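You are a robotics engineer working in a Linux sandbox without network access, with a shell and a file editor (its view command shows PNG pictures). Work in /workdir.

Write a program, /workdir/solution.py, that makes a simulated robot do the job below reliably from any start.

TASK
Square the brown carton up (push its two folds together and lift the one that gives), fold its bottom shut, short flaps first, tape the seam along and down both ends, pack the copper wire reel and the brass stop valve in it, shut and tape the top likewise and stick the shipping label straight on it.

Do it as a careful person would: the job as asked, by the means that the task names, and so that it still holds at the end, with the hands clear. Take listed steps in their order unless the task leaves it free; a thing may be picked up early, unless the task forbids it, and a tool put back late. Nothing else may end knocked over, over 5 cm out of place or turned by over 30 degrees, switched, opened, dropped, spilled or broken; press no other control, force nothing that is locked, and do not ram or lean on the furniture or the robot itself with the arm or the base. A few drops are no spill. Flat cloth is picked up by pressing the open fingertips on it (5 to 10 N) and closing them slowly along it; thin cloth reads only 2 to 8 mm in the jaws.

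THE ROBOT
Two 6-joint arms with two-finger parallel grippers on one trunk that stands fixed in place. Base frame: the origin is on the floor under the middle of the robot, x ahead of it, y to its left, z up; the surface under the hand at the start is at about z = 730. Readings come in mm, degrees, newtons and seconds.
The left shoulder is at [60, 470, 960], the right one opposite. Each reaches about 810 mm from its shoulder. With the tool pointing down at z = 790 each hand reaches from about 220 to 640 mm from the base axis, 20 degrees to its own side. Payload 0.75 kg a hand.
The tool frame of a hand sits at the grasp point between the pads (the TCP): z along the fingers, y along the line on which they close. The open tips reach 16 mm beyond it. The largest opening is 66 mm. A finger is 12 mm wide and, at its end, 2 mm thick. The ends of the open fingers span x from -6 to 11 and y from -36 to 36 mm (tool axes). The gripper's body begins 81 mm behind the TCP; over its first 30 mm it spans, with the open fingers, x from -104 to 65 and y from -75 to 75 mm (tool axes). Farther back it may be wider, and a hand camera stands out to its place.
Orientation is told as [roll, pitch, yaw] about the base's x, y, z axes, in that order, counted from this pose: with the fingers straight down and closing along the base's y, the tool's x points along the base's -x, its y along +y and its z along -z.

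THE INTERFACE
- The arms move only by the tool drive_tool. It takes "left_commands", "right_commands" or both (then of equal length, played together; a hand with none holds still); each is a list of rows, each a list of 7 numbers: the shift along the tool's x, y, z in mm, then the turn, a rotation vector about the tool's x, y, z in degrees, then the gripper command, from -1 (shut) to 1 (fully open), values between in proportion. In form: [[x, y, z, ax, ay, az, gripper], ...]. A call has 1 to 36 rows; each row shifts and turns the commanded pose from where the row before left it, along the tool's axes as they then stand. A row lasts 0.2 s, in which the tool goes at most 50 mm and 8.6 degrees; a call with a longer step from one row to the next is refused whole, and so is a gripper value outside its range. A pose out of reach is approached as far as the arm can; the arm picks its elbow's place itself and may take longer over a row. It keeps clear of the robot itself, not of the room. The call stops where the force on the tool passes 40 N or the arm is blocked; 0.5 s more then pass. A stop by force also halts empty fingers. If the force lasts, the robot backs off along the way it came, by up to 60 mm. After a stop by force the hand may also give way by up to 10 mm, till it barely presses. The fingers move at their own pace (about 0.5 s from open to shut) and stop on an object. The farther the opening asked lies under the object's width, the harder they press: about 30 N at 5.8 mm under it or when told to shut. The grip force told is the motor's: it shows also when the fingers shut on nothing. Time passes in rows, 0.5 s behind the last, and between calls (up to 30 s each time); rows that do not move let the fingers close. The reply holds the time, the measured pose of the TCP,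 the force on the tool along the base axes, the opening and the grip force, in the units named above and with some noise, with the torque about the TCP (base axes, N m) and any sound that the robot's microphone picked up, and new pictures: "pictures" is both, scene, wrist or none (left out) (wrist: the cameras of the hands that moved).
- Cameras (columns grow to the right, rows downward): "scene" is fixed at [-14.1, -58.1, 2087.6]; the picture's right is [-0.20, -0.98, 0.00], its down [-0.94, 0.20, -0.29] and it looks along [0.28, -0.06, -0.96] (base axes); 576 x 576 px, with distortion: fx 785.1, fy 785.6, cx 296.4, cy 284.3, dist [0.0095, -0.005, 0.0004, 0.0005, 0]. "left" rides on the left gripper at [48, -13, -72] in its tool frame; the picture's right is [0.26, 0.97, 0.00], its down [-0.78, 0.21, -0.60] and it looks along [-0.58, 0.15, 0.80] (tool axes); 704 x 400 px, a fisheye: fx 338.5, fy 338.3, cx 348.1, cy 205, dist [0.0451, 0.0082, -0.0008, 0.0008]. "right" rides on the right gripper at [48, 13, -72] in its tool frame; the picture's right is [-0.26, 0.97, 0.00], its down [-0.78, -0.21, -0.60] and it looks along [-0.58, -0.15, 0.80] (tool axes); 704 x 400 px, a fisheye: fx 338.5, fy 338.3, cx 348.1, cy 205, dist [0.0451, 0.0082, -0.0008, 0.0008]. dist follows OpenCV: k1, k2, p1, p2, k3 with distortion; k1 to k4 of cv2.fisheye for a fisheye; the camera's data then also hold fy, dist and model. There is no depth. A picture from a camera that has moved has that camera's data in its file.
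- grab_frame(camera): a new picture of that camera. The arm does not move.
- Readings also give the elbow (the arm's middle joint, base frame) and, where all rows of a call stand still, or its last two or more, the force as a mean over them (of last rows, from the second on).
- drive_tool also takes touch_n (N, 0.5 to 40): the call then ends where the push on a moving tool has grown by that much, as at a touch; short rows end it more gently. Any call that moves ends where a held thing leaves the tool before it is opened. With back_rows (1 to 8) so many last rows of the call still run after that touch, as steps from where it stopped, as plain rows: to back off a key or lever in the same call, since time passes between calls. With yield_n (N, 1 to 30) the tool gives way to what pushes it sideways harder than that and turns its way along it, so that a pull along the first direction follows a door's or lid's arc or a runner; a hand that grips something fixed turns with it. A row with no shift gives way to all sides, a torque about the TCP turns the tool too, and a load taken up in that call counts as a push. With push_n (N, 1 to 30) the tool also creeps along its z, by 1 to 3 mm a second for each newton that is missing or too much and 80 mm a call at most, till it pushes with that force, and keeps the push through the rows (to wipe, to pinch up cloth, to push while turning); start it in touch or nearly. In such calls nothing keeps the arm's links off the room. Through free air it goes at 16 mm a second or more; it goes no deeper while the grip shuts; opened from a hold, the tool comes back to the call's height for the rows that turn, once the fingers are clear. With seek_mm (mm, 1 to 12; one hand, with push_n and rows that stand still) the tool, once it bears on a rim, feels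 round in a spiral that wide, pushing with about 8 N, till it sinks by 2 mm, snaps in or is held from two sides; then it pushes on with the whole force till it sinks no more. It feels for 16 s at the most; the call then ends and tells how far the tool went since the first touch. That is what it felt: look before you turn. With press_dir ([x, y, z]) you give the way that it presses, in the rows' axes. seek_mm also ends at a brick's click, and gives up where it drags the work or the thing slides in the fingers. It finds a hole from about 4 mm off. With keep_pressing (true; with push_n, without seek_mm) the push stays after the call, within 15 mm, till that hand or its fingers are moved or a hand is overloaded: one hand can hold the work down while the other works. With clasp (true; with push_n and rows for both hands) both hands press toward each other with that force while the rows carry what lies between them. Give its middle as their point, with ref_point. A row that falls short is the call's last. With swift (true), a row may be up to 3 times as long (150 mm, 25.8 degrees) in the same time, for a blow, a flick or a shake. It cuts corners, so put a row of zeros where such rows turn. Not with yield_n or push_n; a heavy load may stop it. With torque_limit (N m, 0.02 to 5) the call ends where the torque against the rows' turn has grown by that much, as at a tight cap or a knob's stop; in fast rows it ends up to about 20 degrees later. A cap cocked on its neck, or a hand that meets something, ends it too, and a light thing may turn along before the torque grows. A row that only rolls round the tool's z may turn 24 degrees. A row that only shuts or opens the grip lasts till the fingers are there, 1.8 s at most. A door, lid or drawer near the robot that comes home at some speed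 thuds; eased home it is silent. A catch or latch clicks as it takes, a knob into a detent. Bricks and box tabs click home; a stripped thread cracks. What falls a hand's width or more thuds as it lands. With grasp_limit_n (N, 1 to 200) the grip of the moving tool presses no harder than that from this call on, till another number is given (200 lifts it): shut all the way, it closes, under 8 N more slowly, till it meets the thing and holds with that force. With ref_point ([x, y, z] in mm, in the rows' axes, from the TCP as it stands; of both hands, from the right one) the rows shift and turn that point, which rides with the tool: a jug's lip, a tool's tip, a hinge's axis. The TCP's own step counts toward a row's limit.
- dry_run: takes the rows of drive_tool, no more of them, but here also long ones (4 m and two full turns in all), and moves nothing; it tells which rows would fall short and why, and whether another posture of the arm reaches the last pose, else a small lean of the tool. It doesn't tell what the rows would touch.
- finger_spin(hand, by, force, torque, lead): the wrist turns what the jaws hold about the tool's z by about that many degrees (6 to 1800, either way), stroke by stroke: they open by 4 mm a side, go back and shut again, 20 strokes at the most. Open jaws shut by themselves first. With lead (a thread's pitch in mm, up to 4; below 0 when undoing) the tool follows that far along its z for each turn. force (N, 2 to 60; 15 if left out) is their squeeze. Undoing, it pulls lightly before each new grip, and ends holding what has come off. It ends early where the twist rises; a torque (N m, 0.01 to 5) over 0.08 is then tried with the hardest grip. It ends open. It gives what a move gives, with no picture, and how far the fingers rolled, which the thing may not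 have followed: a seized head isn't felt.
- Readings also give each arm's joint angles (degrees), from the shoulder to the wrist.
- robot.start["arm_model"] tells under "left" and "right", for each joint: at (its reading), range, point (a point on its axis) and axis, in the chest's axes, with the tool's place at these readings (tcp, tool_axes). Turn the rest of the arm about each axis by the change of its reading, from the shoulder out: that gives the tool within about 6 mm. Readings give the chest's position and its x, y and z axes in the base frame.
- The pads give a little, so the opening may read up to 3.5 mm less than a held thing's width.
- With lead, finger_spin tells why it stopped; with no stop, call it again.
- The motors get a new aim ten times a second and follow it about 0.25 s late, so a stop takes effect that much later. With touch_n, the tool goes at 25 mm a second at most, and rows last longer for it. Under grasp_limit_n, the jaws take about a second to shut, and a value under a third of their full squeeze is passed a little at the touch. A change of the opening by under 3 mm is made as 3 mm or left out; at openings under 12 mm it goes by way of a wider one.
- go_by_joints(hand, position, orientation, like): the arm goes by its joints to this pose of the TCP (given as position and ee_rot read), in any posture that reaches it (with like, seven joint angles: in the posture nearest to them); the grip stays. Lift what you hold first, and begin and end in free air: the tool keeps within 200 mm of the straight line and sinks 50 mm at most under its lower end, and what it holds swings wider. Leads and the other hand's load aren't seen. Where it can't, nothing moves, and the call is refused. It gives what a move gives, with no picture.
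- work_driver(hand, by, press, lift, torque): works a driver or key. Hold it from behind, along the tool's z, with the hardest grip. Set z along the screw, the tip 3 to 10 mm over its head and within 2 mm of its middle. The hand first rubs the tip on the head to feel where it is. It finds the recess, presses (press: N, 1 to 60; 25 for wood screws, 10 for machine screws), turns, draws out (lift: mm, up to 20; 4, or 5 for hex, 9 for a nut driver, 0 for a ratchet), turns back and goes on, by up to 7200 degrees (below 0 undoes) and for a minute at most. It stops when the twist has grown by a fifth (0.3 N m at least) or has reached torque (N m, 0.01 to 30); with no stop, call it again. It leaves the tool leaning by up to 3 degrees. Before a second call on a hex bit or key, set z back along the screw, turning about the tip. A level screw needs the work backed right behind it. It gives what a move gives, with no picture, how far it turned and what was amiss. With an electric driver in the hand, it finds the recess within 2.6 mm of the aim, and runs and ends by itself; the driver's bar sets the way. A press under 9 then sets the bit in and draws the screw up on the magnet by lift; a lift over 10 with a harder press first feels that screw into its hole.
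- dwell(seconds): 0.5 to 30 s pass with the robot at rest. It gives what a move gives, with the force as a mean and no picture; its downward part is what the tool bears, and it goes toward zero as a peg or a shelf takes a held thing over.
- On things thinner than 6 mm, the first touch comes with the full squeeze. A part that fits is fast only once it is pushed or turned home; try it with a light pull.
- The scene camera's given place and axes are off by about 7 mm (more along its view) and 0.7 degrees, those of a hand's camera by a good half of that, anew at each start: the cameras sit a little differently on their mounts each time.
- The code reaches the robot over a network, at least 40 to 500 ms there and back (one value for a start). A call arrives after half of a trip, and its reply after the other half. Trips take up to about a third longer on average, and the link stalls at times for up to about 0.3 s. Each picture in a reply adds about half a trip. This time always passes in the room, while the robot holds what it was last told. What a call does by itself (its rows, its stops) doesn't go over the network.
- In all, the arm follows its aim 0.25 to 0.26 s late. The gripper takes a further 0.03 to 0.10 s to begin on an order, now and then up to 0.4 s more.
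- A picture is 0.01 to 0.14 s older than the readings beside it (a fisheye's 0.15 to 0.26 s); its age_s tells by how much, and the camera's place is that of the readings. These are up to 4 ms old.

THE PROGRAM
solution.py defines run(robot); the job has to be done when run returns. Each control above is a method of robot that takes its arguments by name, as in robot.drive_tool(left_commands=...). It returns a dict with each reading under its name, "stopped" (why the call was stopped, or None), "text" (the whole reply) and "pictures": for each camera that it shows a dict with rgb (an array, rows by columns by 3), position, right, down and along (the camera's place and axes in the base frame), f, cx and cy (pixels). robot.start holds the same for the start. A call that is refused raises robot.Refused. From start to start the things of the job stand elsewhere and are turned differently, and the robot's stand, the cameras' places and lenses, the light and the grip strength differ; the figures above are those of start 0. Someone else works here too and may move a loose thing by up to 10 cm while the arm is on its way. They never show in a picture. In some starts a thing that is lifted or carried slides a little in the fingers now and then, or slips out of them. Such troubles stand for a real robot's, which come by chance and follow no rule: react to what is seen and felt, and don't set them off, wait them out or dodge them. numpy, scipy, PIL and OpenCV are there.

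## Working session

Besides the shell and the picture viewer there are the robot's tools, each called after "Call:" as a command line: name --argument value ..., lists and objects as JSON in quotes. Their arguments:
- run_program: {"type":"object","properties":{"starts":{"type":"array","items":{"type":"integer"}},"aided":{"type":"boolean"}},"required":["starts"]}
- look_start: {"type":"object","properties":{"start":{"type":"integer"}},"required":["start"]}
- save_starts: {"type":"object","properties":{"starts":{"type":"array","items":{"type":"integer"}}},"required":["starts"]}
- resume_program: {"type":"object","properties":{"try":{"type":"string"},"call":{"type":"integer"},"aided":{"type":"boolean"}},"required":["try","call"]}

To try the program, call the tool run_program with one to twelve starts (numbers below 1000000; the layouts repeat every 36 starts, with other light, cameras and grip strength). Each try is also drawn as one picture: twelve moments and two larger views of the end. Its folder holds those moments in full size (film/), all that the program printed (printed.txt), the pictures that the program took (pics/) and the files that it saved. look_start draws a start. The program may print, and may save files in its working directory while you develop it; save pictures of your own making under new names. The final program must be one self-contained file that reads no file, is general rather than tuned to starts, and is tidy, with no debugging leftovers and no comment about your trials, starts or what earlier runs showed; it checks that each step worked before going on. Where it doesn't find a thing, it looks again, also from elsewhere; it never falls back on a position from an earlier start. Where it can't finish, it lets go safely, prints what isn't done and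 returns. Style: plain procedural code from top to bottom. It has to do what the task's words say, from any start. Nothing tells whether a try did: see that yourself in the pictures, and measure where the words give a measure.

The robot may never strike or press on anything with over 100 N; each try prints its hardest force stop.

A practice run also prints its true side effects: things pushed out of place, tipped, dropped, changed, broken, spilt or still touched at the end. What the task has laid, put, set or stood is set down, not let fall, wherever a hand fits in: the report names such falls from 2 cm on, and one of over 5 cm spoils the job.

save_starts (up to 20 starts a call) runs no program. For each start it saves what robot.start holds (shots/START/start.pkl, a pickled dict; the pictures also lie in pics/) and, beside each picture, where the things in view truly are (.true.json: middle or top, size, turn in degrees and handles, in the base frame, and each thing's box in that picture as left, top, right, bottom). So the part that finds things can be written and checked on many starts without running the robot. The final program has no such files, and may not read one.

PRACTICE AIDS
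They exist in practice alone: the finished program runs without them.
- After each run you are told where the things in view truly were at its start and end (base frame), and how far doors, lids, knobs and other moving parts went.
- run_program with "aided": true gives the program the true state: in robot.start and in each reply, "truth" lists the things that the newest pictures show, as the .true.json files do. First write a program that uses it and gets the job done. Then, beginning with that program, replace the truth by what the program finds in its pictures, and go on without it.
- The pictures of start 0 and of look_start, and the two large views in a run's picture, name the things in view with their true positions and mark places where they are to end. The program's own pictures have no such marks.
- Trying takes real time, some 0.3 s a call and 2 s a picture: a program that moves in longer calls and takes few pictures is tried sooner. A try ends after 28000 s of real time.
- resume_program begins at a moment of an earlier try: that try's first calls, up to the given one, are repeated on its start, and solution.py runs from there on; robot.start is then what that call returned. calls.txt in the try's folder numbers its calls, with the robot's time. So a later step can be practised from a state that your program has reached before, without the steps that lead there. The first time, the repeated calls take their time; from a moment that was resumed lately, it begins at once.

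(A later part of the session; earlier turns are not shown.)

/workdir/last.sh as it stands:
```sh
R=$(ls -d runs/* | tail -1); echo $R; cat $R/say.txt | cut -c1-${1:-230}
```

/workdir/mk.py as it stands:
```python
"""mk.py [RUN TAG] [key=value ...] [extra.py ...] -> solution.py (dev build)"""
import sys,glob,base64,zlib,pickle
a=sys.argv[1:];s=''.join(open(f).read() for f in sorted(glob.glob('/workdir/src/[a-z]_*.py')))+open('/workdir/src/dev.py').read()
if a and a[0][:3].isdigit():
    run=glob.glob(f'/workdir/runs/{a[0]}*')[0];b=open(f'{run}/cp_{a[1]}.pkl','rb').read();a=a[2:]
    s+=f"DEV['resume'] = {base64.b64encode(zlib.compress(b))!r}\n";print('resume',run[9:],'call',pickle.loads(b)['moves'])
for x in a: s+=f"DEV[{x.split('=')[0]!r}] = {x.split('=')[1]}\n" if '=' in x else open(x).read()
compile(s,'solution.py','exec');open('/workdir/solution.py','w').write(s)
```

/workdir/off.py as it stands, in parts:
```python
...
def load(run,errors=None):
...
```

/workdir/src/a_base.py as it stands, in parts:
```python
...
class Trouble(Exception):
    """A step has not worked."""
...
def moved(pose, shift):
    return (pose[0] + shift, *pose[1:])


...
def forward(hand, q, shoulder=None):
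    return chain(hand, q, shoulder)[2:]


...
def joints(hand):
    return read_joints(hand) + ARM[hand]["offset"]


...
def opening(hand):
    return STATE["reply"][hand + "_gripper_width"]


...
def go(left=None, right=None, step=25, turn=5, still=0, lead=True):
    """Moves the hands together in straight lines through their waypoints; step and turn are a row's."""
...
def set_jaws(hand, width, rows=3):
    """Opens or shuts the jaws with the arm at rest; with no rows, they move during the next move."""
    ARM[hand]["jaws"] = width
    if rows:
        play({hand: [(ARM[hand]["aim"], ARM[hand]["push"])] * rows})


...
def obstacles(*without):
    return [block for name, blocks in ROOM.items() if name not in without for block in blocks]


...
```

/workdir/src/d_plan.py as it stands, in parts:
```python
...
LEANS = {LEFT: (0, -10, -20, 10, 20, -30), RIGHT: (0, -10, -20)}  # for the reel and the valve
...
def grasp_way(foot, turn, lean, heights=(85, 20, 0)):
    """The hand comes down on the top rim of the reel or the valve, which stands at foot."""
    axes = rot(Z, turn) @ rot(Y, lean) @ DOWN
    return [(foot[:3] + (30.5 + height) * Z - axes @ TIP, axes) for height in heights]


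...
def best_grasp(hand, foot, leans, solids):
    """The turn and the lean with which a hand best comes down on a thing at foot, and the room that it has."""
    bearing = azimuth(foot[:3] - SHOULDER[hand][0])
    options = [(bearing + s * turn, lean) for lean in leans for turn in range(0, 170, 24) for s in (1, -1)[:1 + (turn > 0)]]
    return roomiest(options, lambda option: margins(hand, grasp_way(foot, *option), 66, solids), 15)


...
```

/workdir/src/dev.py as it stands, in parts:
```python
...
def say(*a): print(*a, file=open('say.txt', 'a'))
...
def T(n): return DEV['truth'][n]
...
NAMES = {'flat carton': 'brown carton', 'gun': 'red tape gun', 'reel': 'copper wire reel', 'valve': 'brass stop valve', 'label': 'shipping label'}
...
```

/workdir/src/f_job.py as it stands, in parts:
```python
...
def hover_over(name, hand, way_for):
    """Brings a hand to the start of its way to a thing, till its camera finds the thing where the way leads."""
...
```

```bash
cd /workdir; cat src/c_find.py src/b_camera.py
```

```text
# ---------------------------------------------------------------- finding things
# A shape is a list of marks (cue, weight, points, tangents) in the thing's own axes, and the solids that hide them.
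# A place is (x, y, z, yaw).

def sample(picture, pixels):
    flat = pixels.reshape(-1, 2).astype(np.float32)
    padded = np.resize(flat, (len(flat) // 1000 + 1, 1000, 2))
    values = cv2.remap(picture, padded, None, cv2.INTER_LINEAR)
    return values.reshape(-1, *picture.shape[2:])[:len(flat)].reshape(pixels.shape[:-1] + picture.shape[2:])


def brightness(view):
    return np.log(cv2.GaussianBlur(view["rgb"].astype(np.float32), (0, 0), 0.7) + 8)


def learn_colours(views):
    """Notes the table's colour in each camera; all colours are judged against it."""
    points = grid(np.arange(300, 640, 10), np.arange(-560, 300, 10), [TABLE])
    for camera in (*HANDS, "scene"):
        colours = [sample(brightness(view), project(view, points))[sample(view["free"], project(view, points)) > 0]
                   for view in views if view["camera"] == camera]
        STATE[camera + " colour"] = np.median(np.vstack(colours), 0)


def ramp(value, start, end):
    return np.clip((value - start) / (end - start), 0, 1)


def edge_map(view):
    """Thin edges, each as the cosine and sine of twice its direction."""
    gx, gy = (cv2.Sobel(brightness(view), cv2.CV_32F, k, 1 - k, scale=1 / 8) for k in (1, 0))
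    twice = np.dstack([(gy * gy - gx * gx).mean(2), -2 * (gx * gy).mean(2)])
    power = norm(twice) + 1e-12
    angle = np.arctan2(twice[..., 1], twice[..., 0]) / 2
    here, across = np.dstack(np.indices(power.shape)[::-1]), np.dstack([-np.sin(angle), np.cos(angle)])
    crest = (power >= sample(power, here + across)) & (power > sample(power, here - across)) & (view["free"] > 0)
    return twice * (crest / (power + 0.012**2))[..., None]


def cue_map(view, cue, blur):
    """How far each pixel shows a cue, blurred over so many pixels."""
    maps = view.setdefault("maps", {})
    if not maps:
        r, g, b = np.moveaxis(brightness(view) - STATE[view["camera"] + " colour"], -1, 0)
        grey, light = ramp(b - r, 0.2, 0.35), ramp((r + g + b) / 3, 0, 0.2)
        maps.update(red=ramp(r - g, 0.15, 0.35), yellow=ramp(g - b, 0.08, 0.22), grey=grey, white=grey * light,
                    dark=grey * (1 - light), edge=edge_map(view))
    if (cue, blur) not in maps:
        smooth = cv2.GaussianBlur(maps[cue].astype(np.float32), (0, 0), blur)
        maps[cue, blur] = np.tanh(3.5 * blur * smooth) if cue == "edge" else smooth
    return maps[cue, blur]


def hidden(points, eye, solids):
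    covered = np.zeros(len(points), bool)
    for middle, axes, half in solids:
        start, way = (points - middle) @ axes, (eye - points) @ axes + 1e-9
        bounds = np.sort([(0.4 - half - start) / way, (half - 0.4 - start) / way], axis=0)
        covered |= np.maximum(bounds[0].max(1), 0) < np.minimum(bounds[1].min(1), 1)
    return covered


def agreement(views, shape, places, blur):
    """How well the views show a shape at each of the places, from 0 to 1; the blur is in mm."""
    marks, solids = shape
    middle = places.mean(0)
    turns = Rotation.from_rotvec(places[:, 3:] * Z, degrees=True).as_matrix().transpose(0, 2, 1)
    sums = np.zeros((len(marks), 2, len(places)))
    for view in views:
        eye = (view["pose"][0] - middle[:3]) @ rot(Z, middle[3])
        for k, (cue, _, points, tangents) in enumerate(marks):
            seen = ~hidden(points, eye, solids)
            if not seen.any():
                continue
            spots = points[seen] @ turns + places[:, None, :3]
            pixels = project(view, spots)
            scale = view["f"] / norm(eye - points.mean(0))
            value = sample(cue_map(view, cue, 1.5 ** round(np.log(max(blur * scale, 1)) / np.log(1.5))), pixels)
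            if tangents is not None:
                u, v = np.moveaxis(unit(project(view, spots + tangents[seen] @ turns) - pixels + 1e-9), -1, 0)
                value = value[..., 0] * (u * u - v * v) + value[..., 1] * 2 * u * v
            weight = sample(view["free"], pixels) * scale / len(points)
            sums[k] += (weight * value).sum(1), weight.sum(1)
    weights = np.array([mark[1] for mark in marks])
    return weights @ (sums[:, 0] / (sums[:, 1] + 0.15)) / weights[weights > 0].sum()


def refine(views, shape, place, step, turn):
    """Climbs from a place to the best one near it, in ever finer steps."""
    while True:
        for _ in range(4):
            places = place + grid([0, -1, 1], [0, -1, 1], [0], [0, -1, 1]) * [step, step, 0, turn]
            scores = agreement(views, shape, places, step)
            place = places[scores.argmax()]
            if scores.argmax() == 0:
                break
        if step < 0.6:
            return place, scores.max()
        step, turn = step / 2, turn / 2


def search(views, shape, near, span, swing, step=8):
    """The best place for a shape within span (x, y) and swing of a given one, and its score."""
    turn = min(25, np.degrees(1.3 * step / max(norm(mark[2][:, :2]).max() for mark in shape[0])))
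    steps = [np.arange(-(reach // k), reach // k + 1) * k for reach, k in zip([*span, swing], (step, step, turn))]
    shifts = grid(steps[0], steps[1], [0], [0])
    places = [near + shifts + [0, 0, 0, yaw] for yaw in steps[2]]
    sparse = [(cue, weight, points[::3], None if tangents is None else tangents[::3])
              for cue, weight, points, tangents in shape[0]], shape[1]
    scores = np.hstack([agreement(views, sparse, batch, step / 2) for batch in places])
    places, found = np.vstack(places), []
    for _ in range(3):
        best = places[scores.argmax()]
        found.append(refine(views, shape, best, step / 2, turn / 2 * (swing > 0)))
        scores[norm((places - best) * [1, 1, 0, step / turn]) < 2.5 * step] = -1
    return max(found, key=lambda pair: pair[1])


def patch(cue, weight, xs, ys, z):
    return cue, weight, grid(xs, ys, [z]), None


def ring(cue, weight, radius, z, middle=(0, 0)):
    angles = np.arange(0, 360, 15)
    tangents = heading(angles + 90) if cue == "edge" else None
    return cue, weight, radius * heading(angles) + [*middle, z], tangents


def lines(weight, segments, pitch=8):
    counts = [max(1, round(norm(np.subtract(b, a)) / pitch)) for a, b in segments]
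    points = [np.linspace(a, b, 2 * n + 1)[1::2] for (a, b), n in zip(segments, counts)]
    return "edge", weight, np.vstack(points), np.repeat([unit(np.subtract(b, a)) for a, b in segments], counts, 0)


def rectangle(x0, x1, y0, y1, z):
    corners = [(x0, y0, z), (x1, y0, z), (x1, y1, z), (x0, y1, z)]
    return list(zip(corners, corners[1:] + corners[:1]))


def flat_carton():
    """The flat carton: x from its left fold at -112 to its right one at 262."""
    cuts, creases = [((-112, -47, 6), (-112, 47, 6)), ((262, -51, 13), (262, 51, 13))], [((40, -47, 13), (40, 47, 13))]
    for s in (1, -1):
        for (x0, z0), (x1, z1), hinge in (((-108, 8), (38, 13), 47), ((43, 13), (258.5, 13), 51)):
            corners = [(x, s * y, z) for x, y, z in ((x0, hinge, z0), (x0, hinge + 76, z0), (x1, hinge + 76, z1),
                                                     (x1, hinge, z1))]
            cuts += zip(corners, corners[1:])
            creases.append((corners[0], corners[3]))
    return [lines(3, cuts), lines(1, creases)], []


LABEL_MARGIN = np.r_[-35:-31:2, 33:37:2]
VALVE_ENDS = np.r_[-33:-18:4, 21:36:4]
SHAPES = {
    "flat carton": flat_carton(),
    "reel": ([ring("grey", 1, 12, 38), ring("grey", 2, 22, 38), ring("grey", -2, 35, 38), ring("edge", 3, 27, 38),
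              ring("red", 1, 5, 17)], []),
    "valve": ([ring("red", 3, 14, 39), ring("red", -2, 24, 39), ring("edge", 2, 16, 39),
               patch("yellow", 3, VALVE_ENDS, [-7, 0, 7], 19), patch("yellow", -2, VALVE_ENDS, [-26, 26], 19)], []),
    "gun": ([ring("red", 2, 30, 53, (36, 8)), ring("yellow", 1, 46, 53, (36, 8)), ring("red", -1, 46, 53, (36, 8)),
             ring("edge", 2, 37.5, 53, (36, 8)), ring("edge", 1, 55, 53, (36, 8)), ring("edge", 1, 12.5, 53, (141, -51)),
             patch("red", 2, np.arange(-145, -30, 10), [-22, -13], 45), lines(1, rectangle(-152, -25, -27, -8, 44))], []),
    "label": ([patch("white", 2, LABEL_MARGIN, np.arange(-50, 55, 10), 75), lines(3, rectangle(-38, 38, -57, 57, 75)),
               patch("dark", 1, [-48, 48], np.arange(-15, 75, 8), 75), patch("dark", 1, np.arange(-40, 45, 8), [68], 75),
               patch("white", -1, np.arange(-40, 45, 8), [-66, 66], 75)], []),
}
REGIONS = {  # where to search first: the middle, and how far from it in x, y and yaw
    "flat carton": ((430, -100, TABLE, -90), (170, 230), 50), "gun": ((480, -470, TABLE, 0), (180, 270), 50),
    "reel": ((420, 150, TABLE, 0), (220, 320), 0), "valve": ((420, 150, TABLE, 0), (220, 320), 90),
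    "label": ((530, 150, TABLE, -90), (180, 240), 60),
}


def best_views(views, place, count):
    """The views that show a place best: nearest, most from above and least covered."""
    points = place[:3] + grid(*[np.arange(-60, 61, 20)] * 2, [30])
    worth = [sample(view["free"], project(view, points)).mean() * view["f"] * (view["pose"][0] - place[:3])[2]
             / norm(view["pose"][0] - place[:3])**2 for view in views]
    return [views[k] for k in np.argsort(worth)[::-1][:count] if worth[k] > 0]


# ---------------------------------------------------------------- cameras

def project(view, points):
    """The pixels at which a view shows the points."""
    x, y, z = np.moveaxis((points - view["pose"][0]) @ view["pose"][1], -1, 0)
    k = view["dist"]
    if view["model"] == "fisheye":
        r = np.hypot(x, y) + 1e-9
        t = np.minimum(np.arctan2(r, z), 1.5)
        scale = t * np.polyval([*k[3::-1], 1], t * t) / r
    else:
        z = np.maximum(z, 1)
        r2 = np.minimum((x * x + y * y) / z**2, 1)
        scale = (1 + r2 * (k[0] + r2 * k[1])) / z
    return np.stack([view["cx"] + view["f"] * x * scale, view["cy"] + view["fy"] * y * scale], -1)


def rays(view, pixels):
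    """The directions, in the camera's axes, that it sees at the pixels."""
    d = (pixels - [view["cx"], view["cy"]]) / [view["f"], view["fy"]]
    t = r = norm(d) + 1e-9
    fisheye = view["model"] == "fisheye"
    for _ in range(8):
        t = r / np.polyval([*view["dist"][3 if fisheye else 1::-1], 1], t * t)
    t = t if fisheye else np.arctan(t)
    return np.column_stack([d * (np.sin(t) / r)[:, None], np.cos(t)])


def displaced(pose, error):
    return pose[0] + error[:3], Rotation.from_rotvec(error[3:], degrees=True).as_matrix() @ pose[1]


def camera_pose(view, errors):
    """Where a view was truly taken from. The errors are those of each arm's joints, shoulder and camera mount,
    and those of the scene camera, six of each."""
    if view["camera"] == "scene":
        return displaced(view["given"], errors[36:])
    hand = view["camera"]
    offset, shoulder, mount = errors[:36].reshape(2, 3, 6)[HANDS.index(hand)]
    p, axes = forward(hand, view["joints"][hand], SHOULDER[hand])
    mount = displaced((axes.T @ (view["given"][0] - p), axes.T @ view["given"][1]), mount)
    p, axes = forward(hand, view["joints"][hand] + offset, displaced(SHOULDER[hand], shoulder))
    return p + axes @ mount[0], axes @ mount[1]


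def adopt(errors):
    STATE["errors"] = errors
    for hand, (offset, shoulder, _) in zip(HANDS, errors[:36].reshape(2, 3, 6)):
        ARM[hand].update(offset=offset, shoulder=displaced(SHOULDER[hand], shoulder))


def unhidden(view):
    """The part of a picture that neither arm covers."""
    free = np.ones(view["rgb"].shape[:2], np.uint8)
    for hand in HANDS:
        q = view["joints"][hand] + ARM[hand]["offset"]
        p, axes = forward(hand, q)
        parts = [finger[k:k + 12] for finger in fingers(view["jaws"][hand]) for k in range(0, 24, 6)]
        parts += [shell(-28, 28, *sorted([s * view["jaws"][hand] / 2, s * (view["jaws"][hand] / 2 + 22)]), -70, -48, 8)
                  for s in (1, -1)]
        parts = [part @ axes.T + p for part in parts + ARM[hand]["carried"]]
        if hand != view["camera"]:
            parts += [middle + (shell(-1, 1, -1, 1, -1, 1, 0.5) * half) @ turn.T
                      for middle, turn, half in arm_solids(hand, q)[1:]]
        for part in parts:
            part = part[unit(part - view["pose"][0]) @ view["pose"][1][:, 2] > 0.1]
            if len(part) > 2:
                cv2.fillConvexPoly(free, cv2.convexHull(project(view, part).astype(np.int32)), 0)
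    return cv2.erode(free, np.ones((13, 13)), borderValue=0)


def settle_view(view):
    view["pose"] = camera_pose(view, STATE["errors"])
    view["free"] = unhidden(view)
    return view


def photograph(*cameras):
    views = []
    for camera in cameras:
        picture = call("grab_frame", camera=camera)["pictures"][camera]
        u, _, v = np.linalg.svd(np.column_stack([picture["right"], picture["down"], picture["along"]]))
        views.append(settle_view(dict(picture, camera=camera, given=(np.array(picture["position"]), u @ v),
                                      joints={hand: read_joints(hand) for hand in HANDS},
                                      jaws={hand: opening(hand) for hand in HANDS})))
    return views


def features(view):
    sift = cv2.SIFT_create(contrastThreshold=0.012)
    grey = cv2.resize(cv2.cvtColor(view["rgb"], cv2.COLOR_RGB2GRAY), None, fx=2, fy=2, interpolation=cv2.INTER_CUBIC)
    points, marks = sift.detectAndCompute(grey, cv2.resize(view["free"], None, fx=2, fy=2))
    best = [k for k in np.argsort([-point.response for point in points]) if 2.5 < points[k].size < 24][:1000]
    if not best:
        return np.zeros((0, 3)), np.zeros((0, 128))
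    pixels = (np.array([points[k].pt for k in best]) - 0.75) / 2
    return rays(view, pixels), np.sqrt(marks[best] / marks[best].sum(1, keepdims=True))


def match(views, found, slack):
    """Follows features from view to view; gives each sighting's view, point and direction."""
    first = np.cumsum([0] + [len(directions) for directions, _ in found])
    links = [np.zeros((2, 0), int)]
    for i, j in zip(*np.triu_indices(len(views), 1)):
        base = views[j]["pose"][0] - views[i]["pose"][0]
        if norm(base) < 20 or min(len(found[i][0]), len(found[j][0])) < 2:
            continue
        a, b = (found[k][0] @ views[k]["pose"][1].T for k in (i, j))
        possible = (np.abs(unit(np.cross(base, a)) @ b.T) < slack) & ((a @ base)[:, None] > b @ base)
        unlike = np.where(possible, 1 - found[i][1] @ found[j][1].T, 1)
        partner, (least, second) = unlike.argmin(1), np.partition(unlike, 1, axis=1)[:, :2].T
        good = np.flatnonzero((least < np.minimum(0.55 * second, 0.1))
                              & (unlike.argmin(0)[partner] == np.arange(len(a))))
        if len(good) < 12:
            continue
        pa, pb = found[i][0][good], found[j][0][partner[good]]
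        agree = cv2.findEssentialMat(pa[:, :2] / pa[:, 2:], pb[:, :2] / pb[:, 2:], np.eye(3), cv2.RANSAC, 0.999, 0.005)[1]
        if agree is not None and (agree > 0).sum() >= 10:
            good = good[agree.ravel() > 0]
            links.append(np.array([first[i] + good, first[j] + partner[good]]))
    links = np.hstack(links)
    track = connected_components(coo_matrix((np.ones(links.shape[1]), links), (first[-1], first[-1])), False)[1]
    seen = np.bincount(track)[track] >= 2
    return (np.repeat(np.arange(len(views)), np.diff(first))[seen], np.unique(track[seen], return_inverse=True)[1],
            np.vstack([directions for directions, _ in found])[seen])


def total(index, values):
    sums = np.zeros((index.max() + 1, *values.shape[1:]))
    np.add.at(sums, index, values)
    return sums


def adjust(views, sightings, errors, tolerances):
    """Bundle adjustment of the errors; also gives by how many pixels each sighting misses."""
    camera, point, direction = sightings
    likely = np.r_[np.tile(np.r_[0.7, 0.4, 0.4, 2, 1.2, 1.8, np.repeat([2, 0.3, 4, 0.3], 3)], 2), np.repeat([6, 0.5], 3)]
    cloud = None
    for tolerance in tolerances:
        (p, axes), *nudged = [[np.array(part) for part in zip(*[camera_pose(view, errors + nudge) for view in views])]
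                              for nudge in 1e-3 * np.eye(43, 42, -1)]
        motion = 1e3 * np.stack([np.hstack([p2 - p, Rotation.from_matrix(axes2 @ axes.transpose(0, 2, 1)).as_rotvec()])
                                 for p2, axes2 in nudged], -1)
        ray = np.einsum("nij,nj->ni", axes[camera], direction)
        if cloud is None:
            across = np.eye(3) - ray[:, :, None] * ray[:, None]
            cloud = np.linalg.solve(total(point, across) + 1e-4 * np.eye(3),
                                    total(point, across @ p[camera, :, None]) + 1e-4 * np.c_[[600, 0, TABLE]])[..., 0]
        sight = cloud[point] - p[camera]
        miss = 340 * (unit(sight) - ray)
        weight = (1 / (tolerance**2 + norm(miss)**2))[:, None, None]
        by_point = 340 * (np.eye(3) - unit(sight)[:, :, None] * unit(sight)[:, None]) / norm(sight)[:, None, None]
        by_error = np.concatenate([-by_point, 340 * np.cross(np.eye(3), ray[:, None])], 2) @ motion[camera]
        both = np.concatenate([by_error, miss[:, :, None]], 2)
        coupling = total(point, weight * by_point @ both)
        solved = np.linalg.solve(total(point, weight * by_point @ by_point) + 1e-5 * np.eye(3), coupling)
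        normal = (weight * both).reshape(-1, 43).T @ both.reshape(-1, 43)
        normal -= coupling.reshape(-1, 43).T @ solved.reshape(-1, 43)
        step = -np.linalg.solve(normal[:42, :42] + np.diag(likely**-2), normal[:42, 42] + errors / likely**2)
        errors, cloud = errors + step, cloud - solved @ np.r_[step, 1]
    return errors, norm(miss)


def calibrate(views):
    """Finds the errors of the joints' readings and of the cameras' mounts from what the views have in common."""
    found = [features(view) for view in views]
    for slack, tolerances in ((0.15, (20, 20, 10, 5, 3, 2, 1, 1)), (0.01, (3, 2, 1, 1, 0.7, 0.7))):
        sightings = match(views, found, slack)
        if len(sightings[0]) < 100:
            return False
        errors, miss = adjust(views, sightings, STATE["errors"], tolerances)
        adopt(errors)
        for view in views:
            settle_view(view)
    agreeing = np.bincount(sightings[0][miss < 1], minlength=len(views))
    return all(sum(n > 20 for n, view in zip(agreeing, views) if view["camera"] == hand) >= 5 for hand in HANDS)
```

```bash
cd /workdir; ls runs | tail -8; cat runs/072_start3/say.txt | cut -c1-230; cat tl.py; cat runs/072_start3/printed.txt | head; ls runs/072_start3 runs/072_start3/film
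```

```text
068_start1
069_start1
070_start1
071_start1
072_start0
072_start2
072_start3
072_start4
== 0 call 2 t1.9
   spot flat carton [ 394. -169.  -86.] err [4.9, 1.9, 0.0] sc 0.67
   spot reel [349. 140.   0.] err [2.6, 0.4, 75.0] sc 0.78
   spot valve [484.  75. 100.] err [2.6, 1.2, -1.3] sc 0.73
   spot gun [ 448. -548.   -8.] err [8.0, -0.0, 0.1] sc 0.73
   spot label [566. 101. -86.] err [5.1, 1.2, 0.1] sc 0.78
== 1 call 33 t69.9
   work_place #33 [ 415. -110.    0.] m25
   standing_place #33 [ 380. -125.   25.] m18
   spot flat carton [ 394. -168.  -86.] err [4.6, 2.6, -0.1] sc 0.62
   squaring_place #38 [ 390. -150.  -85.] m15
   #41 t97.9 stopped in row 14 (right hand): the force on the tool passed its limit at 48 N (the readings are from after the stop); t 
ERR Trouble('a move was cut short (stopped in row 14 (right hand): the force on the tool passed its limit at 48 N (the readings are from after the stop); the commanded pose is now the measured one)') [('make_room', 1424), ('g', 17
== err call 43 t100.5
"""tl.py RUN A B [x y z]: actual and aimed place of each arm's point over calls A..B"""
exec(open('/workdir/off.py').read())
run=glob.glob(f'/workdir/runs/{sys.argv[1]}*')[0];D=pickle.load(open(run+'/log.pkl','rb'));reset()
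cps=sorted(pickle.load(open(f,'rb'))['moves'] for f in glob.glob(run+'/cp_*.pkl'));first=cps[0] if cps and cps[0]>2 else 0
np.set_printoptions(precision=0)
for i,r in enumerate(D['log']):
    n=i+first
    if not int(sys.argv[2])<=n<=int(sys.argv[3]) or r['control'] in('grab_frame','start'): continue
    STATE['reply']=r;o=f"#{n} t{r['time_s']:.0f}"
    for h in HANDS:
        ARM[h].update(r['arm'][h]);pt=np.array(sys.argv[4:7],float) if len(sys.argv)>4 else ARM[h]['point'];p,R=aimed(h);a=actual(h,pt)
        o+=f" | {h[0]} {a} d{a-p-R@pt} F{ARM[h]['push']} w{opening(h):.0f}"
    print(o)
runs/072_start3:
calls.txt
cp_0.pkl
cp_1.pkl
cp_err.pkl
film
film.png
log.pkl
pics
printed.txt
say.txt
solution.py

runs/072_start3/film:
00_0s.png
01_6s.png
02_14s.png
03_28s.png
04_29s.png
05_34s.png
06_40s.png
07_69s.png
08_78s.png
09_92s.png
10_98s.png
11_101s.png
```

```bash
cd /workdir; cat runs/072_start4/say.txt | cut -c1-230; cat runs/072_start0/say.txt | cut -c1-230; python3 - <<'E'
import pickle,numpy as np
np.set_printoptions(precision=1,suppress=True,linewidth=200)
for r in ('072_start3','072_start0'):
    L=pickle.load(open(f'/workdir/runs/{r}/log.pkl','rb'))['log']
    for l in L[-6:]:
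        print(l['control'],l.get('time_s'),l.get('stopped'),l.get('left_force'),l.get('right_force'),l.get('right_position'),l.get('right_joint angles'))
    print([l['text'] for l in L if l.get('stopped')][-1][:900])
E
```

```text
== 0 call 2 t1.8
   spot flat carton [ 421. -129.  -90.] err [1.4, 1.5, 0.1] sc 0.56
   spot reel [316. 156.   0.] err [2.5, 1.2, -71.0] sc 0.62
   spot valve [386.  52.   3.] err [2.2, 1.6, -3.0] sc 0.60
   spot gun [ 448. -504.    5.] err [3.7, 3.6, -0.1] sc 0.76
   spot label [516. 107. -90.] err [1.2, 2.4, 0.0] sc 0.78
== 1 call 33 t63.9
   relay_place #33 [315.  79.   0.] m13
   spot valve [386.  52.  -7.] err [1.7, 2.1, -13.0] sc 0.71
   #40 t81.2 stopped in row 6 (left hand): the held thing left the tool; the commanded pose is now the measured one 
ERR Trouble('a move was cut short (stopped in row 6 (left hand): the held thing left the tool; the commanded pose is now the measured one)') [('make_room', 1414), ('pass_on', 1664), ('g', 1780), ('pick', 1645), ('go', 260), ('play
== err call 42 t83.8
== 0 call 2 t2.1
   spot flat carton [ 448. -163.  -92.] err [5.2, 0.4, 0.0] sc 0.68
   spot reel [315. 128.   0.] err [4.8, 0.5, -87.0] sc 0.78
   spot valve [416.   3. -77.] err [4.5, 0.2, 8.2] sc 0.77
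   spot gun [ 422. -570.    6.] err [5.2, 0.3, -0.3] sc 0.77
   spot label [ 550.   59. -120.] err [5.3, -0.4, -0.5] sc 0.80
== 1 call 33 t72.5
   relay_place #33 [390.  79.   0.] m13
   spot valve [416.   3. -93.] err [5.1, -0.4, -7.7] sc 0.84
   pick #40 w 30.8 65.9
   relay_place #40 [390.  79.   0.] m13
   set_down #45 w 46.8 65.9
   work_place #45 [ 415. -110.    0.] m25
   standing_place #45 [ 380. -125.   30.] m18
   spot flat carton [ 448. -163.  -92.] err [5.2, 0.4, -0.1] sc 0.62
   squaring_place #49 [ 400. -180. -100.] m15
   #52 t137.3 stopped in row 14 (right hand): the force on the tool passed its limit at 47 N (the readings are from after the stop); t 
ERR Trouble('a move was cut short (stopped in row 14 (right hand): the force on the tool passed its limit at 47 N (the readings are from after the stop); the commanded pose is now the measured one)') [('make_room', 1424), ('g', 17
== err call 54 t140.4
grab_frame None None None None None None
drive_tool 92.4 None [-5.2, 11.6, -0.1] [0.6, -0.1, 2.3] [310.2, -359.7, 832.3] [22.7, 0.4, 0.0, 139.1, 2.7, 35.6, 18.3]
drive_tool 94.1 None [-3.5, 9.3, 0.9] [0.6, 0.0, 2.2] [310.0, -359.8, 832.1] [22.7, 0.5, 0.0, 139.2, 2.7, 35.6, 18.3]
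drive_tool 97.9 stopped in row 14 (right hand): the force on the tool passed its limit at 48 N (the readings are from after the stop); the commanded pose is now the measured one [-1.3, 3.7, 2.0] [0.1, -0.4, 1.8] [310.3, -358.8, 758.5] [22.4, 15.5, 0.0, 141.3, 6.7, 18.1, 13.9]
go_by_joints 99.3 None [4.5, -10.0, 1.5] [0.3, 0.1, 3.1] [310.4, -358.8, 758.5] [22.4, 15.5, 0.0, 141.3, 6.7, 18.1, 13.9]
go_by_joints 100.5 None [5.1, -10.2, 1.0] [1.8, 0.4, -1.0] [310.5, -358.7, 758.5] [22.4, 15.6, 0.0, 141.3, 6.7, 18.0, 13.9]
time_s: 97.9
left_position: [296.4, -82.6, 751.8]
left_ee_rot: [-5.4, -4.7, 3.7]
left_force: [-1.3, 3.7, 2.0]
left_ft_torque: [0.0, -0.02, -0.01]
left_gripper_width: 0.0
left_gripper_force: 15.8
left_joint angles: [67.8, 62.6, 0.0, 45.9, -3.0, 65.0, 72.3]
left_elbow: [171.0, 198.1, 1044.9]
right_position: [310.3, -358.8, 758.5]
right_ee_rot: [3.8, -4.2, 2.0]
right_force: [0.1, -0.4, 1.8]
right_ft_torque: [0.05, -0.05, -0.05]
right_gripper_width: 0.0
right_gripper_force: 0.0
right_joint angles: [22.4, 15.5, 0.0, 141.3, 6.7, 18.1, 13.9]
right_elbow: [187.0, -417.0, 1232.9]
left joints allow a turn about the tool's z of: [240.0, -100.0]
right joints allow a turn about the tool's z of: [160.0, -190.0]
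chest position: [-0.2, -0.1, 960.2]
chest axes: [[1.0, 0.0, 0.0], [0.0, 1.0, -0.0001], [0.0, 0.0001, 1.0]]
stops so far: 1, the hardest at 48 N
stopped in row 14 (right hand): the force on the 
grab_frame None None None None None None
drive_tool 131.4 None [2.2, -3.8, 1.6] [0.5, -1.1, 2.1] [346.9, -344.1, 834.2] [22.0, 6.0, 0.0, 131.1, 4.3, 37.8, 20.6]
drive_tool 133.2 None [-6.1, 9.3, -0.7] [0.0, -1.0, 1.0] [346.7, -344.2, 834.0] [22.0, 6.0, 0.0, 131.1, 4.3, 37.8, 20.6]
drive_tool 137.3 stopped in row 14 (right hand): the force on the tool passed its limit at 47 N (the readings are from after the stop); the commanded pose is now the measured one [-0.1, 2.7, 0.4] [-0.6, -0.4, 1.1] [348.2, -343.0, 759.3] [22.0, 19.2, 0.0, 133.2, 7.7, 21.7, 16.6]
go_by_joints 138.8 None [5.3, -7.9, -1.9] [-0.8, 0.4, 0.9] [348.1, -343.0, 759.3] [22.0, 19.2, 0.0, 133.2, 7.7, 21.7, 16.6]
go_by_joints 140.4 None [3.6, -6.8, -1.9] [0.5, -0.5, -1.5] [347.9, -343.2, 759.2] [22.0, 19.2, 0.0, 133.2, 7.5, 21.7, 16.9]
time_s: 137.3
left_position: [361.0, -61.4, 755.2]
left_ee_rot: [-6.2, -0.8, 2.9]
left_force: [-0.1, 2.7, 0.4]
left_ft_torque: [-0.01, 0.02, 0.0]
left_gripper_width: 0.0
left_gripper_force: 23.6
left_joint angles: [59.8, 66.4, 0.0, 37.4, 2.3, 70.3, 61.9]
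left_elbow: [210.0, 212.1, 1025.0]
right_position: [348.2, -343.0, 759.3]
right_ee_rot: [5.0, -4.5, -1.8]
right_force: [-0.6, -0.4, 1.1]
right_ft_torque: [0.0, -0.12, 0.04]
right_gripper_width: 0.0
right_gripper_force: 0.0
right_joint angles: [22.0, 19.2, 0.0, 133.2, 7.7, 21.7, 16.6]
right_elbow: [204.1, -411.9, 1223.9]
left joints allow a turn about the tool's z of: [230.0, -110.0]
right joints allow a turn about the tool's z of: [160.0, -190.0]
chest position: [0.0, 0.1, 960.0]
chest axes: [[1.0, 0.0, 0.0], [0.0, 1.0, 0.0], [0.0, 0.0, 1.0]]
stops so far: 1, the hardest at 47 N
stopped in row 14 (right hand): the force on the tool passe
```

```bash
cd /workdir; cat runs/072_start4/calls.txt | tail -12; python3 - <<'E'
import pickle,numpy as np
np.set_printoptions(precision=1,suppress=True,linewidth=200)
L=pickle.load(open(f'/workdir/runs/072_start4/log.pkl','rb'))['log']
for l in L[-7:]:
    print(l['control'],l.get('time_s'),l.get('stopped'),l.get('left_position'),l.get('left_ee_rot'),l.get('left_gripper_width'),l.get('left_gripper_force'),l.get('heard'))
    for t in l.get('truth') or []:
        if 'valve' in t['name']: print('    ',t)
print([l['text'] for l in L if l.get('stopped')][-1][-500:])
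E
cat mont.py; ls runs/072_start4/film
```

```text
31 39.8 s grab_frame
32 63.0 s go_by_joints
33 63.9 s go_by_joints
34 67.3 s drive_tool
35 70.8 s drive_tool
36 71.5 s grab_frame
37 73.0 s drive_tool
38 76.5 s drive_tool
39 78.8 s drive_tool
40 81.2 s drive_tool
41 82.3 s go_by_joints
42 83.8 s go_by_joints
grab_frame None None None None None None None
     {'name': 'brass stop valve', 'centre': [384.0, 50.0, 750.0], 'size': [72.0, 32.0, 41.0], 'yaw': -174.0, 'tilt': 0, 'foot_top_z': [730.0, 771.0]}
drive_tool 73.0 None [383.5, 49.3, 863.5] [-0.1, 0.7, -56.1] 66.0 0.0 None
     {'name': 'brass stop valve', 'centre': [384.0, 50.0, 750.0], 'size': [72.0, 32.0, 41.0], 'yaw': -174.0, 'tilt': 0, 'foot_top_z': [730.0, 771.0]}
drive_tool 76.5 None [383.4, 48.7, 778.9] [-0.1, 0.6, -56.2] 66.0 0.1 None
     {'name': 'brass stop valve', 'centre': [384.0, 50.0, 750.0], 'size': [72.0, 32.0, 41.0], 'yaw': -174.0, 'tilt': 0, 'foot_top_z': [730.0, 771.0]}
drive_tool 78.8 None [382.5, 50.1, 777.1] [-0.1, 1.0, -56.2] 31.0 33.0 None
     {'name': 'brass stop valve', 'centre': [383.0, 49.0, 751.0], 'size': [72.0, 32.0, 41.0], 'yaw': -174.0, 'tilt': 1, 'foot_top_z': [730.0, 771.0]}
drive_tool 81.2 stopped in row 6 (left hand): the held thing left the tool; the commanded pose is now the measured one [385.6, 47.7, 842.6] [0.1, -0.1, -56.1] 0.0 25.6 None
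     {'name': 'brass stop valve', 'centre': [370.0, 63.0, 750.0], 'size': [72.0, 32.0, 41.0], 'yaw': -174.0, 'tilt': 0, 'foot_top_z': [730.0, 771.0]}
go_by_joints 82.3 None [385.3, 47.5, 842.6] [0.0, -0.1, -56.1] 0.0 26.0 None
     {'name': 'brass stop valve', 'centre': [370.0, 63.0, 750.0], 'size': [72.0, 32.0, 41.0], 'yaw': -174.0, 'tilt': 0, 'foot_top_z': [730.0, 771.0]}
go_by_joints 83.8 None [385.4, 47.4, 842.9] [0.0, -0.2, -56.1] 0.0 25.3 None
     {'name': 'brass stop valve', 'centre': [370.0, 63.0, 750.0], 'size': [72.0, 32.0, 41.0], 'yaw': -174.0, 'tilt': 0, 'foot_top_z': [730.0, 771.0]}
.0, -8.9, 0.5]
right_force: [-1.0, 0.3, -0.5]
right_ft_torque: [0.02, -0.17, -0.01]
right_gripper_width: 66.0
right_gripper_force: 0.0
right_joint angles: [-0.2, -10.2, 0.0, 95.2, -0.9, 86.2, -0.6]
right_elbow: [65.0, -470.0, 1266.0]
left joints allow a turn about the tool's z of: [170.0, -180.0]
chest position: [-0.1, -0.1, 960.2]
chest axes: [[1.0, 0.0, 0.0], [0.0, 1.0, 0.0], [0.0, 0.0, 1.0]]
stopped in row 6 (left hand): the held thing left the tool; the commanded pose is now the measured one
import sys
from PIL import Image, ImageDraw
def mont(files,out,cols=2,scale=1,rot=False,crop=None):
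    ims=[Image.open(f).convert('RGB') for f in files]
    if crop: ims=[i.crop(crop) for i in ims]
    ims=[i.rotate(180) if (rot and i.size[0]==704) else i for i in ims]
    ims=[i.resize((int(i.size[0]*scale),int(i.size[1]*scale)),Image.LANCZOS) for i in ims]
    w=max(i.size[0] for i in ims);h=max(i.size[1] for i in ims)
    W=Image.new('RGB',(w*cols,h*((len(ims)+cols-1)//cols)))
    for k,i in enumerate(ims):
        ImageDraw.Draw(i).text((3,3),files[k].split('/')[-1],fill=(0,255,255))
        W.paste(i,((k%cols)*w,(k//cols)*h))
    W.save(out)
if __name__=='__main__':
    import argparse
    a=argparse.ArgumentParser();a.add_argument('f',nargs='+');a.add_argument('-o',default='v/m.png');a.add_argument('-c',type=int,default=2);a.add_argument('-s',type=float,default=1);a.add_argument('-r',action='store_true');a.add_argument('-k',default=None)
    a=a.parse_args();mont(a.f,a.o,a.c,a.s,a.r,tuple(map(int,a.k.split(','))) if a.k else None)
00_0s.png
01_7s.png
02_14s.png
03_20s.png
04_26s.png
05_27s.png
06_37s.png
07_63s.png
08_71s.png
09_77s.png
10_82s.png
11_84s.png
```

View /workdir/runs/072_start4/film.png

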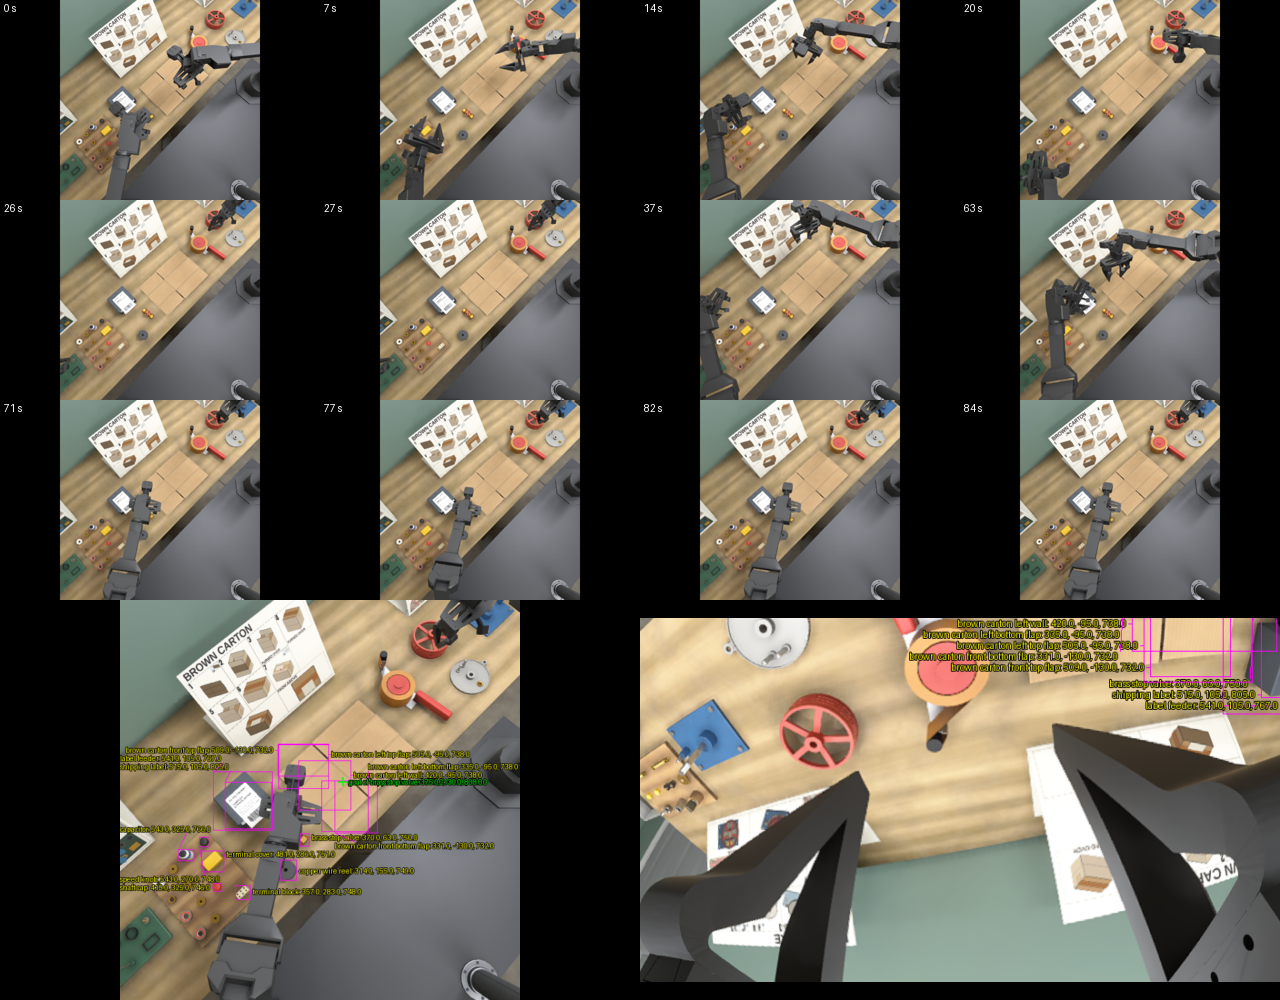

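```bash
cd /workdir; cat > x7.py <<'E'
def pick(name, hand):
    grasp = []
    def way_for(place):
        grasp[:] = best_grasp(hand, place, LEANS[hand], obstacles("table", name))[0] or ()
        return grasp_way(place, *grasp)
    for attempt in range(2):
        set_jaws(hand, 66, 0)
        way = hover_over(name, hand, way_for)
        go(**{hand: way[1:]}, step=8, still=1)
        set_jaws(hand, 0, 4)
        for h in (0, 5, 10, 20, 30, 40, 50, 60, 70, 85, 120):
            go(**{hand: moved(way[-1], h * Z)}, step=12)
            t = T(NAMES[name]); p, R = forward(hand, joints(hand))
            say(h, opening(hand), t['centre'], t['yaw'], t['tilt'], (np.array(t['centre']) - p) @ R)
            if opening(hand) < 5: break
        else: break
    raise Trouble('end')
E
python3 mk.py 072_start4 1 x7.py
```

```text
resume runs/072_start4 call 33
```

Call:
resume_program --try "072_start4" --call 33 --aided true

```text
start 4: the program ran to its end; ended at 106 s after 32 calls; force stops 0; side effects: carton valve is still touched; picture: runs/073_start4/film.png
truly, at the start (base frame, mm): brown carton middle [420.0, -130.0, 732.0], turned -90.0 degrees; copper wire reel middle [314.0, 155.0, 749.0], turned -109.0 degrees; brown carton inside top [375.0, -130.0, 808.0], turned -90.0 degrees; brass stop valve middle [384.0, 50.0, 750.0], turned -174.0 degrees; shipping label middle [515.0, 105.0, 805.0], turned -90.0 degrees; terminal block middle [357.0, 283.0, 748.0], turned -90.0 degrees; brown carton left bottom flap middle [335.0, -95.0, 738.0], turned to 0.0 degrees (shut 90.0, open 0.0); brown carton front bottom flap middle [331.0, -130.0, 732.0], turned to 0.0 degrees (shut 90.0, open 0.0); label feeder middle [541.0, 105.0, 767.0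], turned -90.0 degrees; terminal cover middle [481.0, 286.0, 751.0], turned -90.0 degrees; shaft cap middle [419.0, 325.0, 746.0], turned -90.0 degrees; brown carton left wall middle [420.0, -95.0, 738.0], turned to 2.0 degrees (shut 90.0, open 0.0); brown carton back bottom flap middle [331.0, -280.0, 741.0], turned to 0.0 degrees (shut 90.0, open 0.0); thumb nut middle [357.0, 380.0, 747.0], turned 90.0 degrees; brown carton back wall middle [420.0, -280.0, 741.0], turned to 178.0 degrees (shut 90.0, open 0.0); speed knob middle [543.0, 270.0, 748.0], turned -90.0 degrees
truly, at the end (base frame, mm): brown carton middle [420.0, -130.0, 732.0], turned -90.0 degrees; copper wire reel middle [314.0, 155.0, 749.0], turned -109.0 degrees; brown carton inside top [375.0, -130.0, 808.0], turned -90.0 degrees; brass stop valve middle [390.0, 52.0, 866.0], turned -173.0 degrees; shipping label middle [515.0, 105.0, 805.0], turned -90.0 degrees; label feeder middle [541.0, 105.0, 767.0], turned -90.0 degrees; brown carton left wall middle [420.0, -95.0, 738.0], turned to 2.0 degrees (shut 90.0, open 0.0); brown carton left bottom flap middle [335.0, -95.0, 738.0], turned to 0.0 degrees (shut 90.0, open 0.0); brown carton left top flap middle [505.0, -95.0, 738.0], turned to 0.0 degrees (shut 90.0, open 0.0); brown carton front bottom flap middle [331.0, -130.0, 732.0], turned to 0.0 degrees (shut 90.0, open 0.0); brown carton front top flap middle [509.0, -130.0, 732.0], turned to 0.0 degrees (shut 90.0, open 0.0); terminal block middle [357.0, 283.0, 748.0], turned -90.0 degrees; terminal cover middle [481.0, 286.0, 751.0], turned -90.0 degrees; speed knob middle [543.0, 270.0, 748.0], turned -90.0 degrees; shaft cap middle [419.0, 325.0, 746.0], turned -90.0 degrees; capacitor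 middle [543.0, 325.0, 766.0], turned -90.0 degrees
truly, parts that move: brown carton left bottom flap turns from 90 (shut) to 0 (open) degrees: 0 at the start, 0 to 0 on the way, 0 at the end; brown carton front bottom flap turns from 90 (shut) to 0 (open) degrees: 0 at the start, 0 to 0 on the way, 0 at the end; brown carton left wall turns from 90 (shut) to 0 (open) degrees: 2 at the start, 2 to 2 on the way, 2 at the end; brown carton back bottom flap turns from 90 (shut) to 0 (open) degrees: 0 at the start, 0 to 0 on the way, 0 at the end; brown carton back wall turns from 90 (shut) to 0 (open) degrees: 178 at the start, 178 to 178 on the way, 178 at the end; brown carton back top flap turns from 90 (shut) to 0 (open) degrees: 0 at the start, 0 to 0 on the way, 0 at the end; brown carton front top flap turns from 90 (shut) to 0 (open) degrees: 0 at the start, 0 to 0 on the way, 0 at the end; brown carton left top flap turns from 90 (shut) to 0 (open) degrees: 0 at the start, 0 to 0 on the way, 0 at the end
```

```bash
cd /workdir; ./last.sh
```

```text
runs/073_start4
== 1 call 33 t63.9
   relay_place #33 [315.  79.   0.] m13
   spot valve [386.  52.  -8.] err [1.7, 2.1, -14.0] sc 0.68
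0 31.1 [383.0, 49.0, 751.0] -174.0 1 [ 1. -3. 25.]
5 31.1 [382.0, 51.0, 751.0] -174.0 1 [ 1. -3. 25.]
10 31.1 [381.0, 52.0, 757.0] -174.0 1 [ 1. -3. 25.]
20 31.1 [382.0, 51.0, 767.0] -174.0 1 [ 1. -3. 26.]
30 31.1 [383.0, 51.0, 778.0] -174.0 1 [ 1. -3. 25.]
   #45 t83.5 stopped in row 1 (left hand): the held thing left the tool; the commanded pose is now the measured one 
40 0.0 [390.0, 51.0, 750.0] -173.0 0 [ 0.  3. 67.]
   spot valve [392.  53.  20.] err [2.4, 1.7, 12.9] sc 0.71
   spot valve [392.  53.  -6.] err [1.9, 1.7, -13.0] sc 0.78
0 31.1 [390.0, 51.0, 750.0] -173.0 0 [ 3. -2. 26.]
5 31.1 [390.0, 52.0, 751.0] -173.0 0 [ 2. -2. 26.]
10 31.1 [390.0, 51.0, 757.0] -173.0 0 [ 2. -3. 26.]
20 31.1 [390.0, 52.0, 766.0] -173.0 0 [ 2. -2. 26.]
30 31.1 [389.0, 52.0, 776.0] -173.0 0 [ 3. -3. 26.]
40 31.1 [390.0, 52.0, 787.0] -173.0 0 [ 2. -2. 26.]
50 31.1 [390.0, 51.0, 796.0] -173.0 0 [ 2. -3. 27.]
60 31.1 [390.0, 52.0, 806.0] -173.0 0 [ 2. -2. 26.]
70 31.1 [390.0, 52.0, 816.0] -173.0 0 [ 2. -2. 26.]
85 31.1 [390.0, 52.0, 831.0] -173.0 0 [ 2. -2. 27.]
120 31.1 [390.0, 52.0, 866.0] -173.0 0 [ 2. -3. 26.]
ERR Trouble('end') [('make_room', 1414), ('pass_on', 1664), ('pick', 1822)]
== err call 65 t106.0
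```

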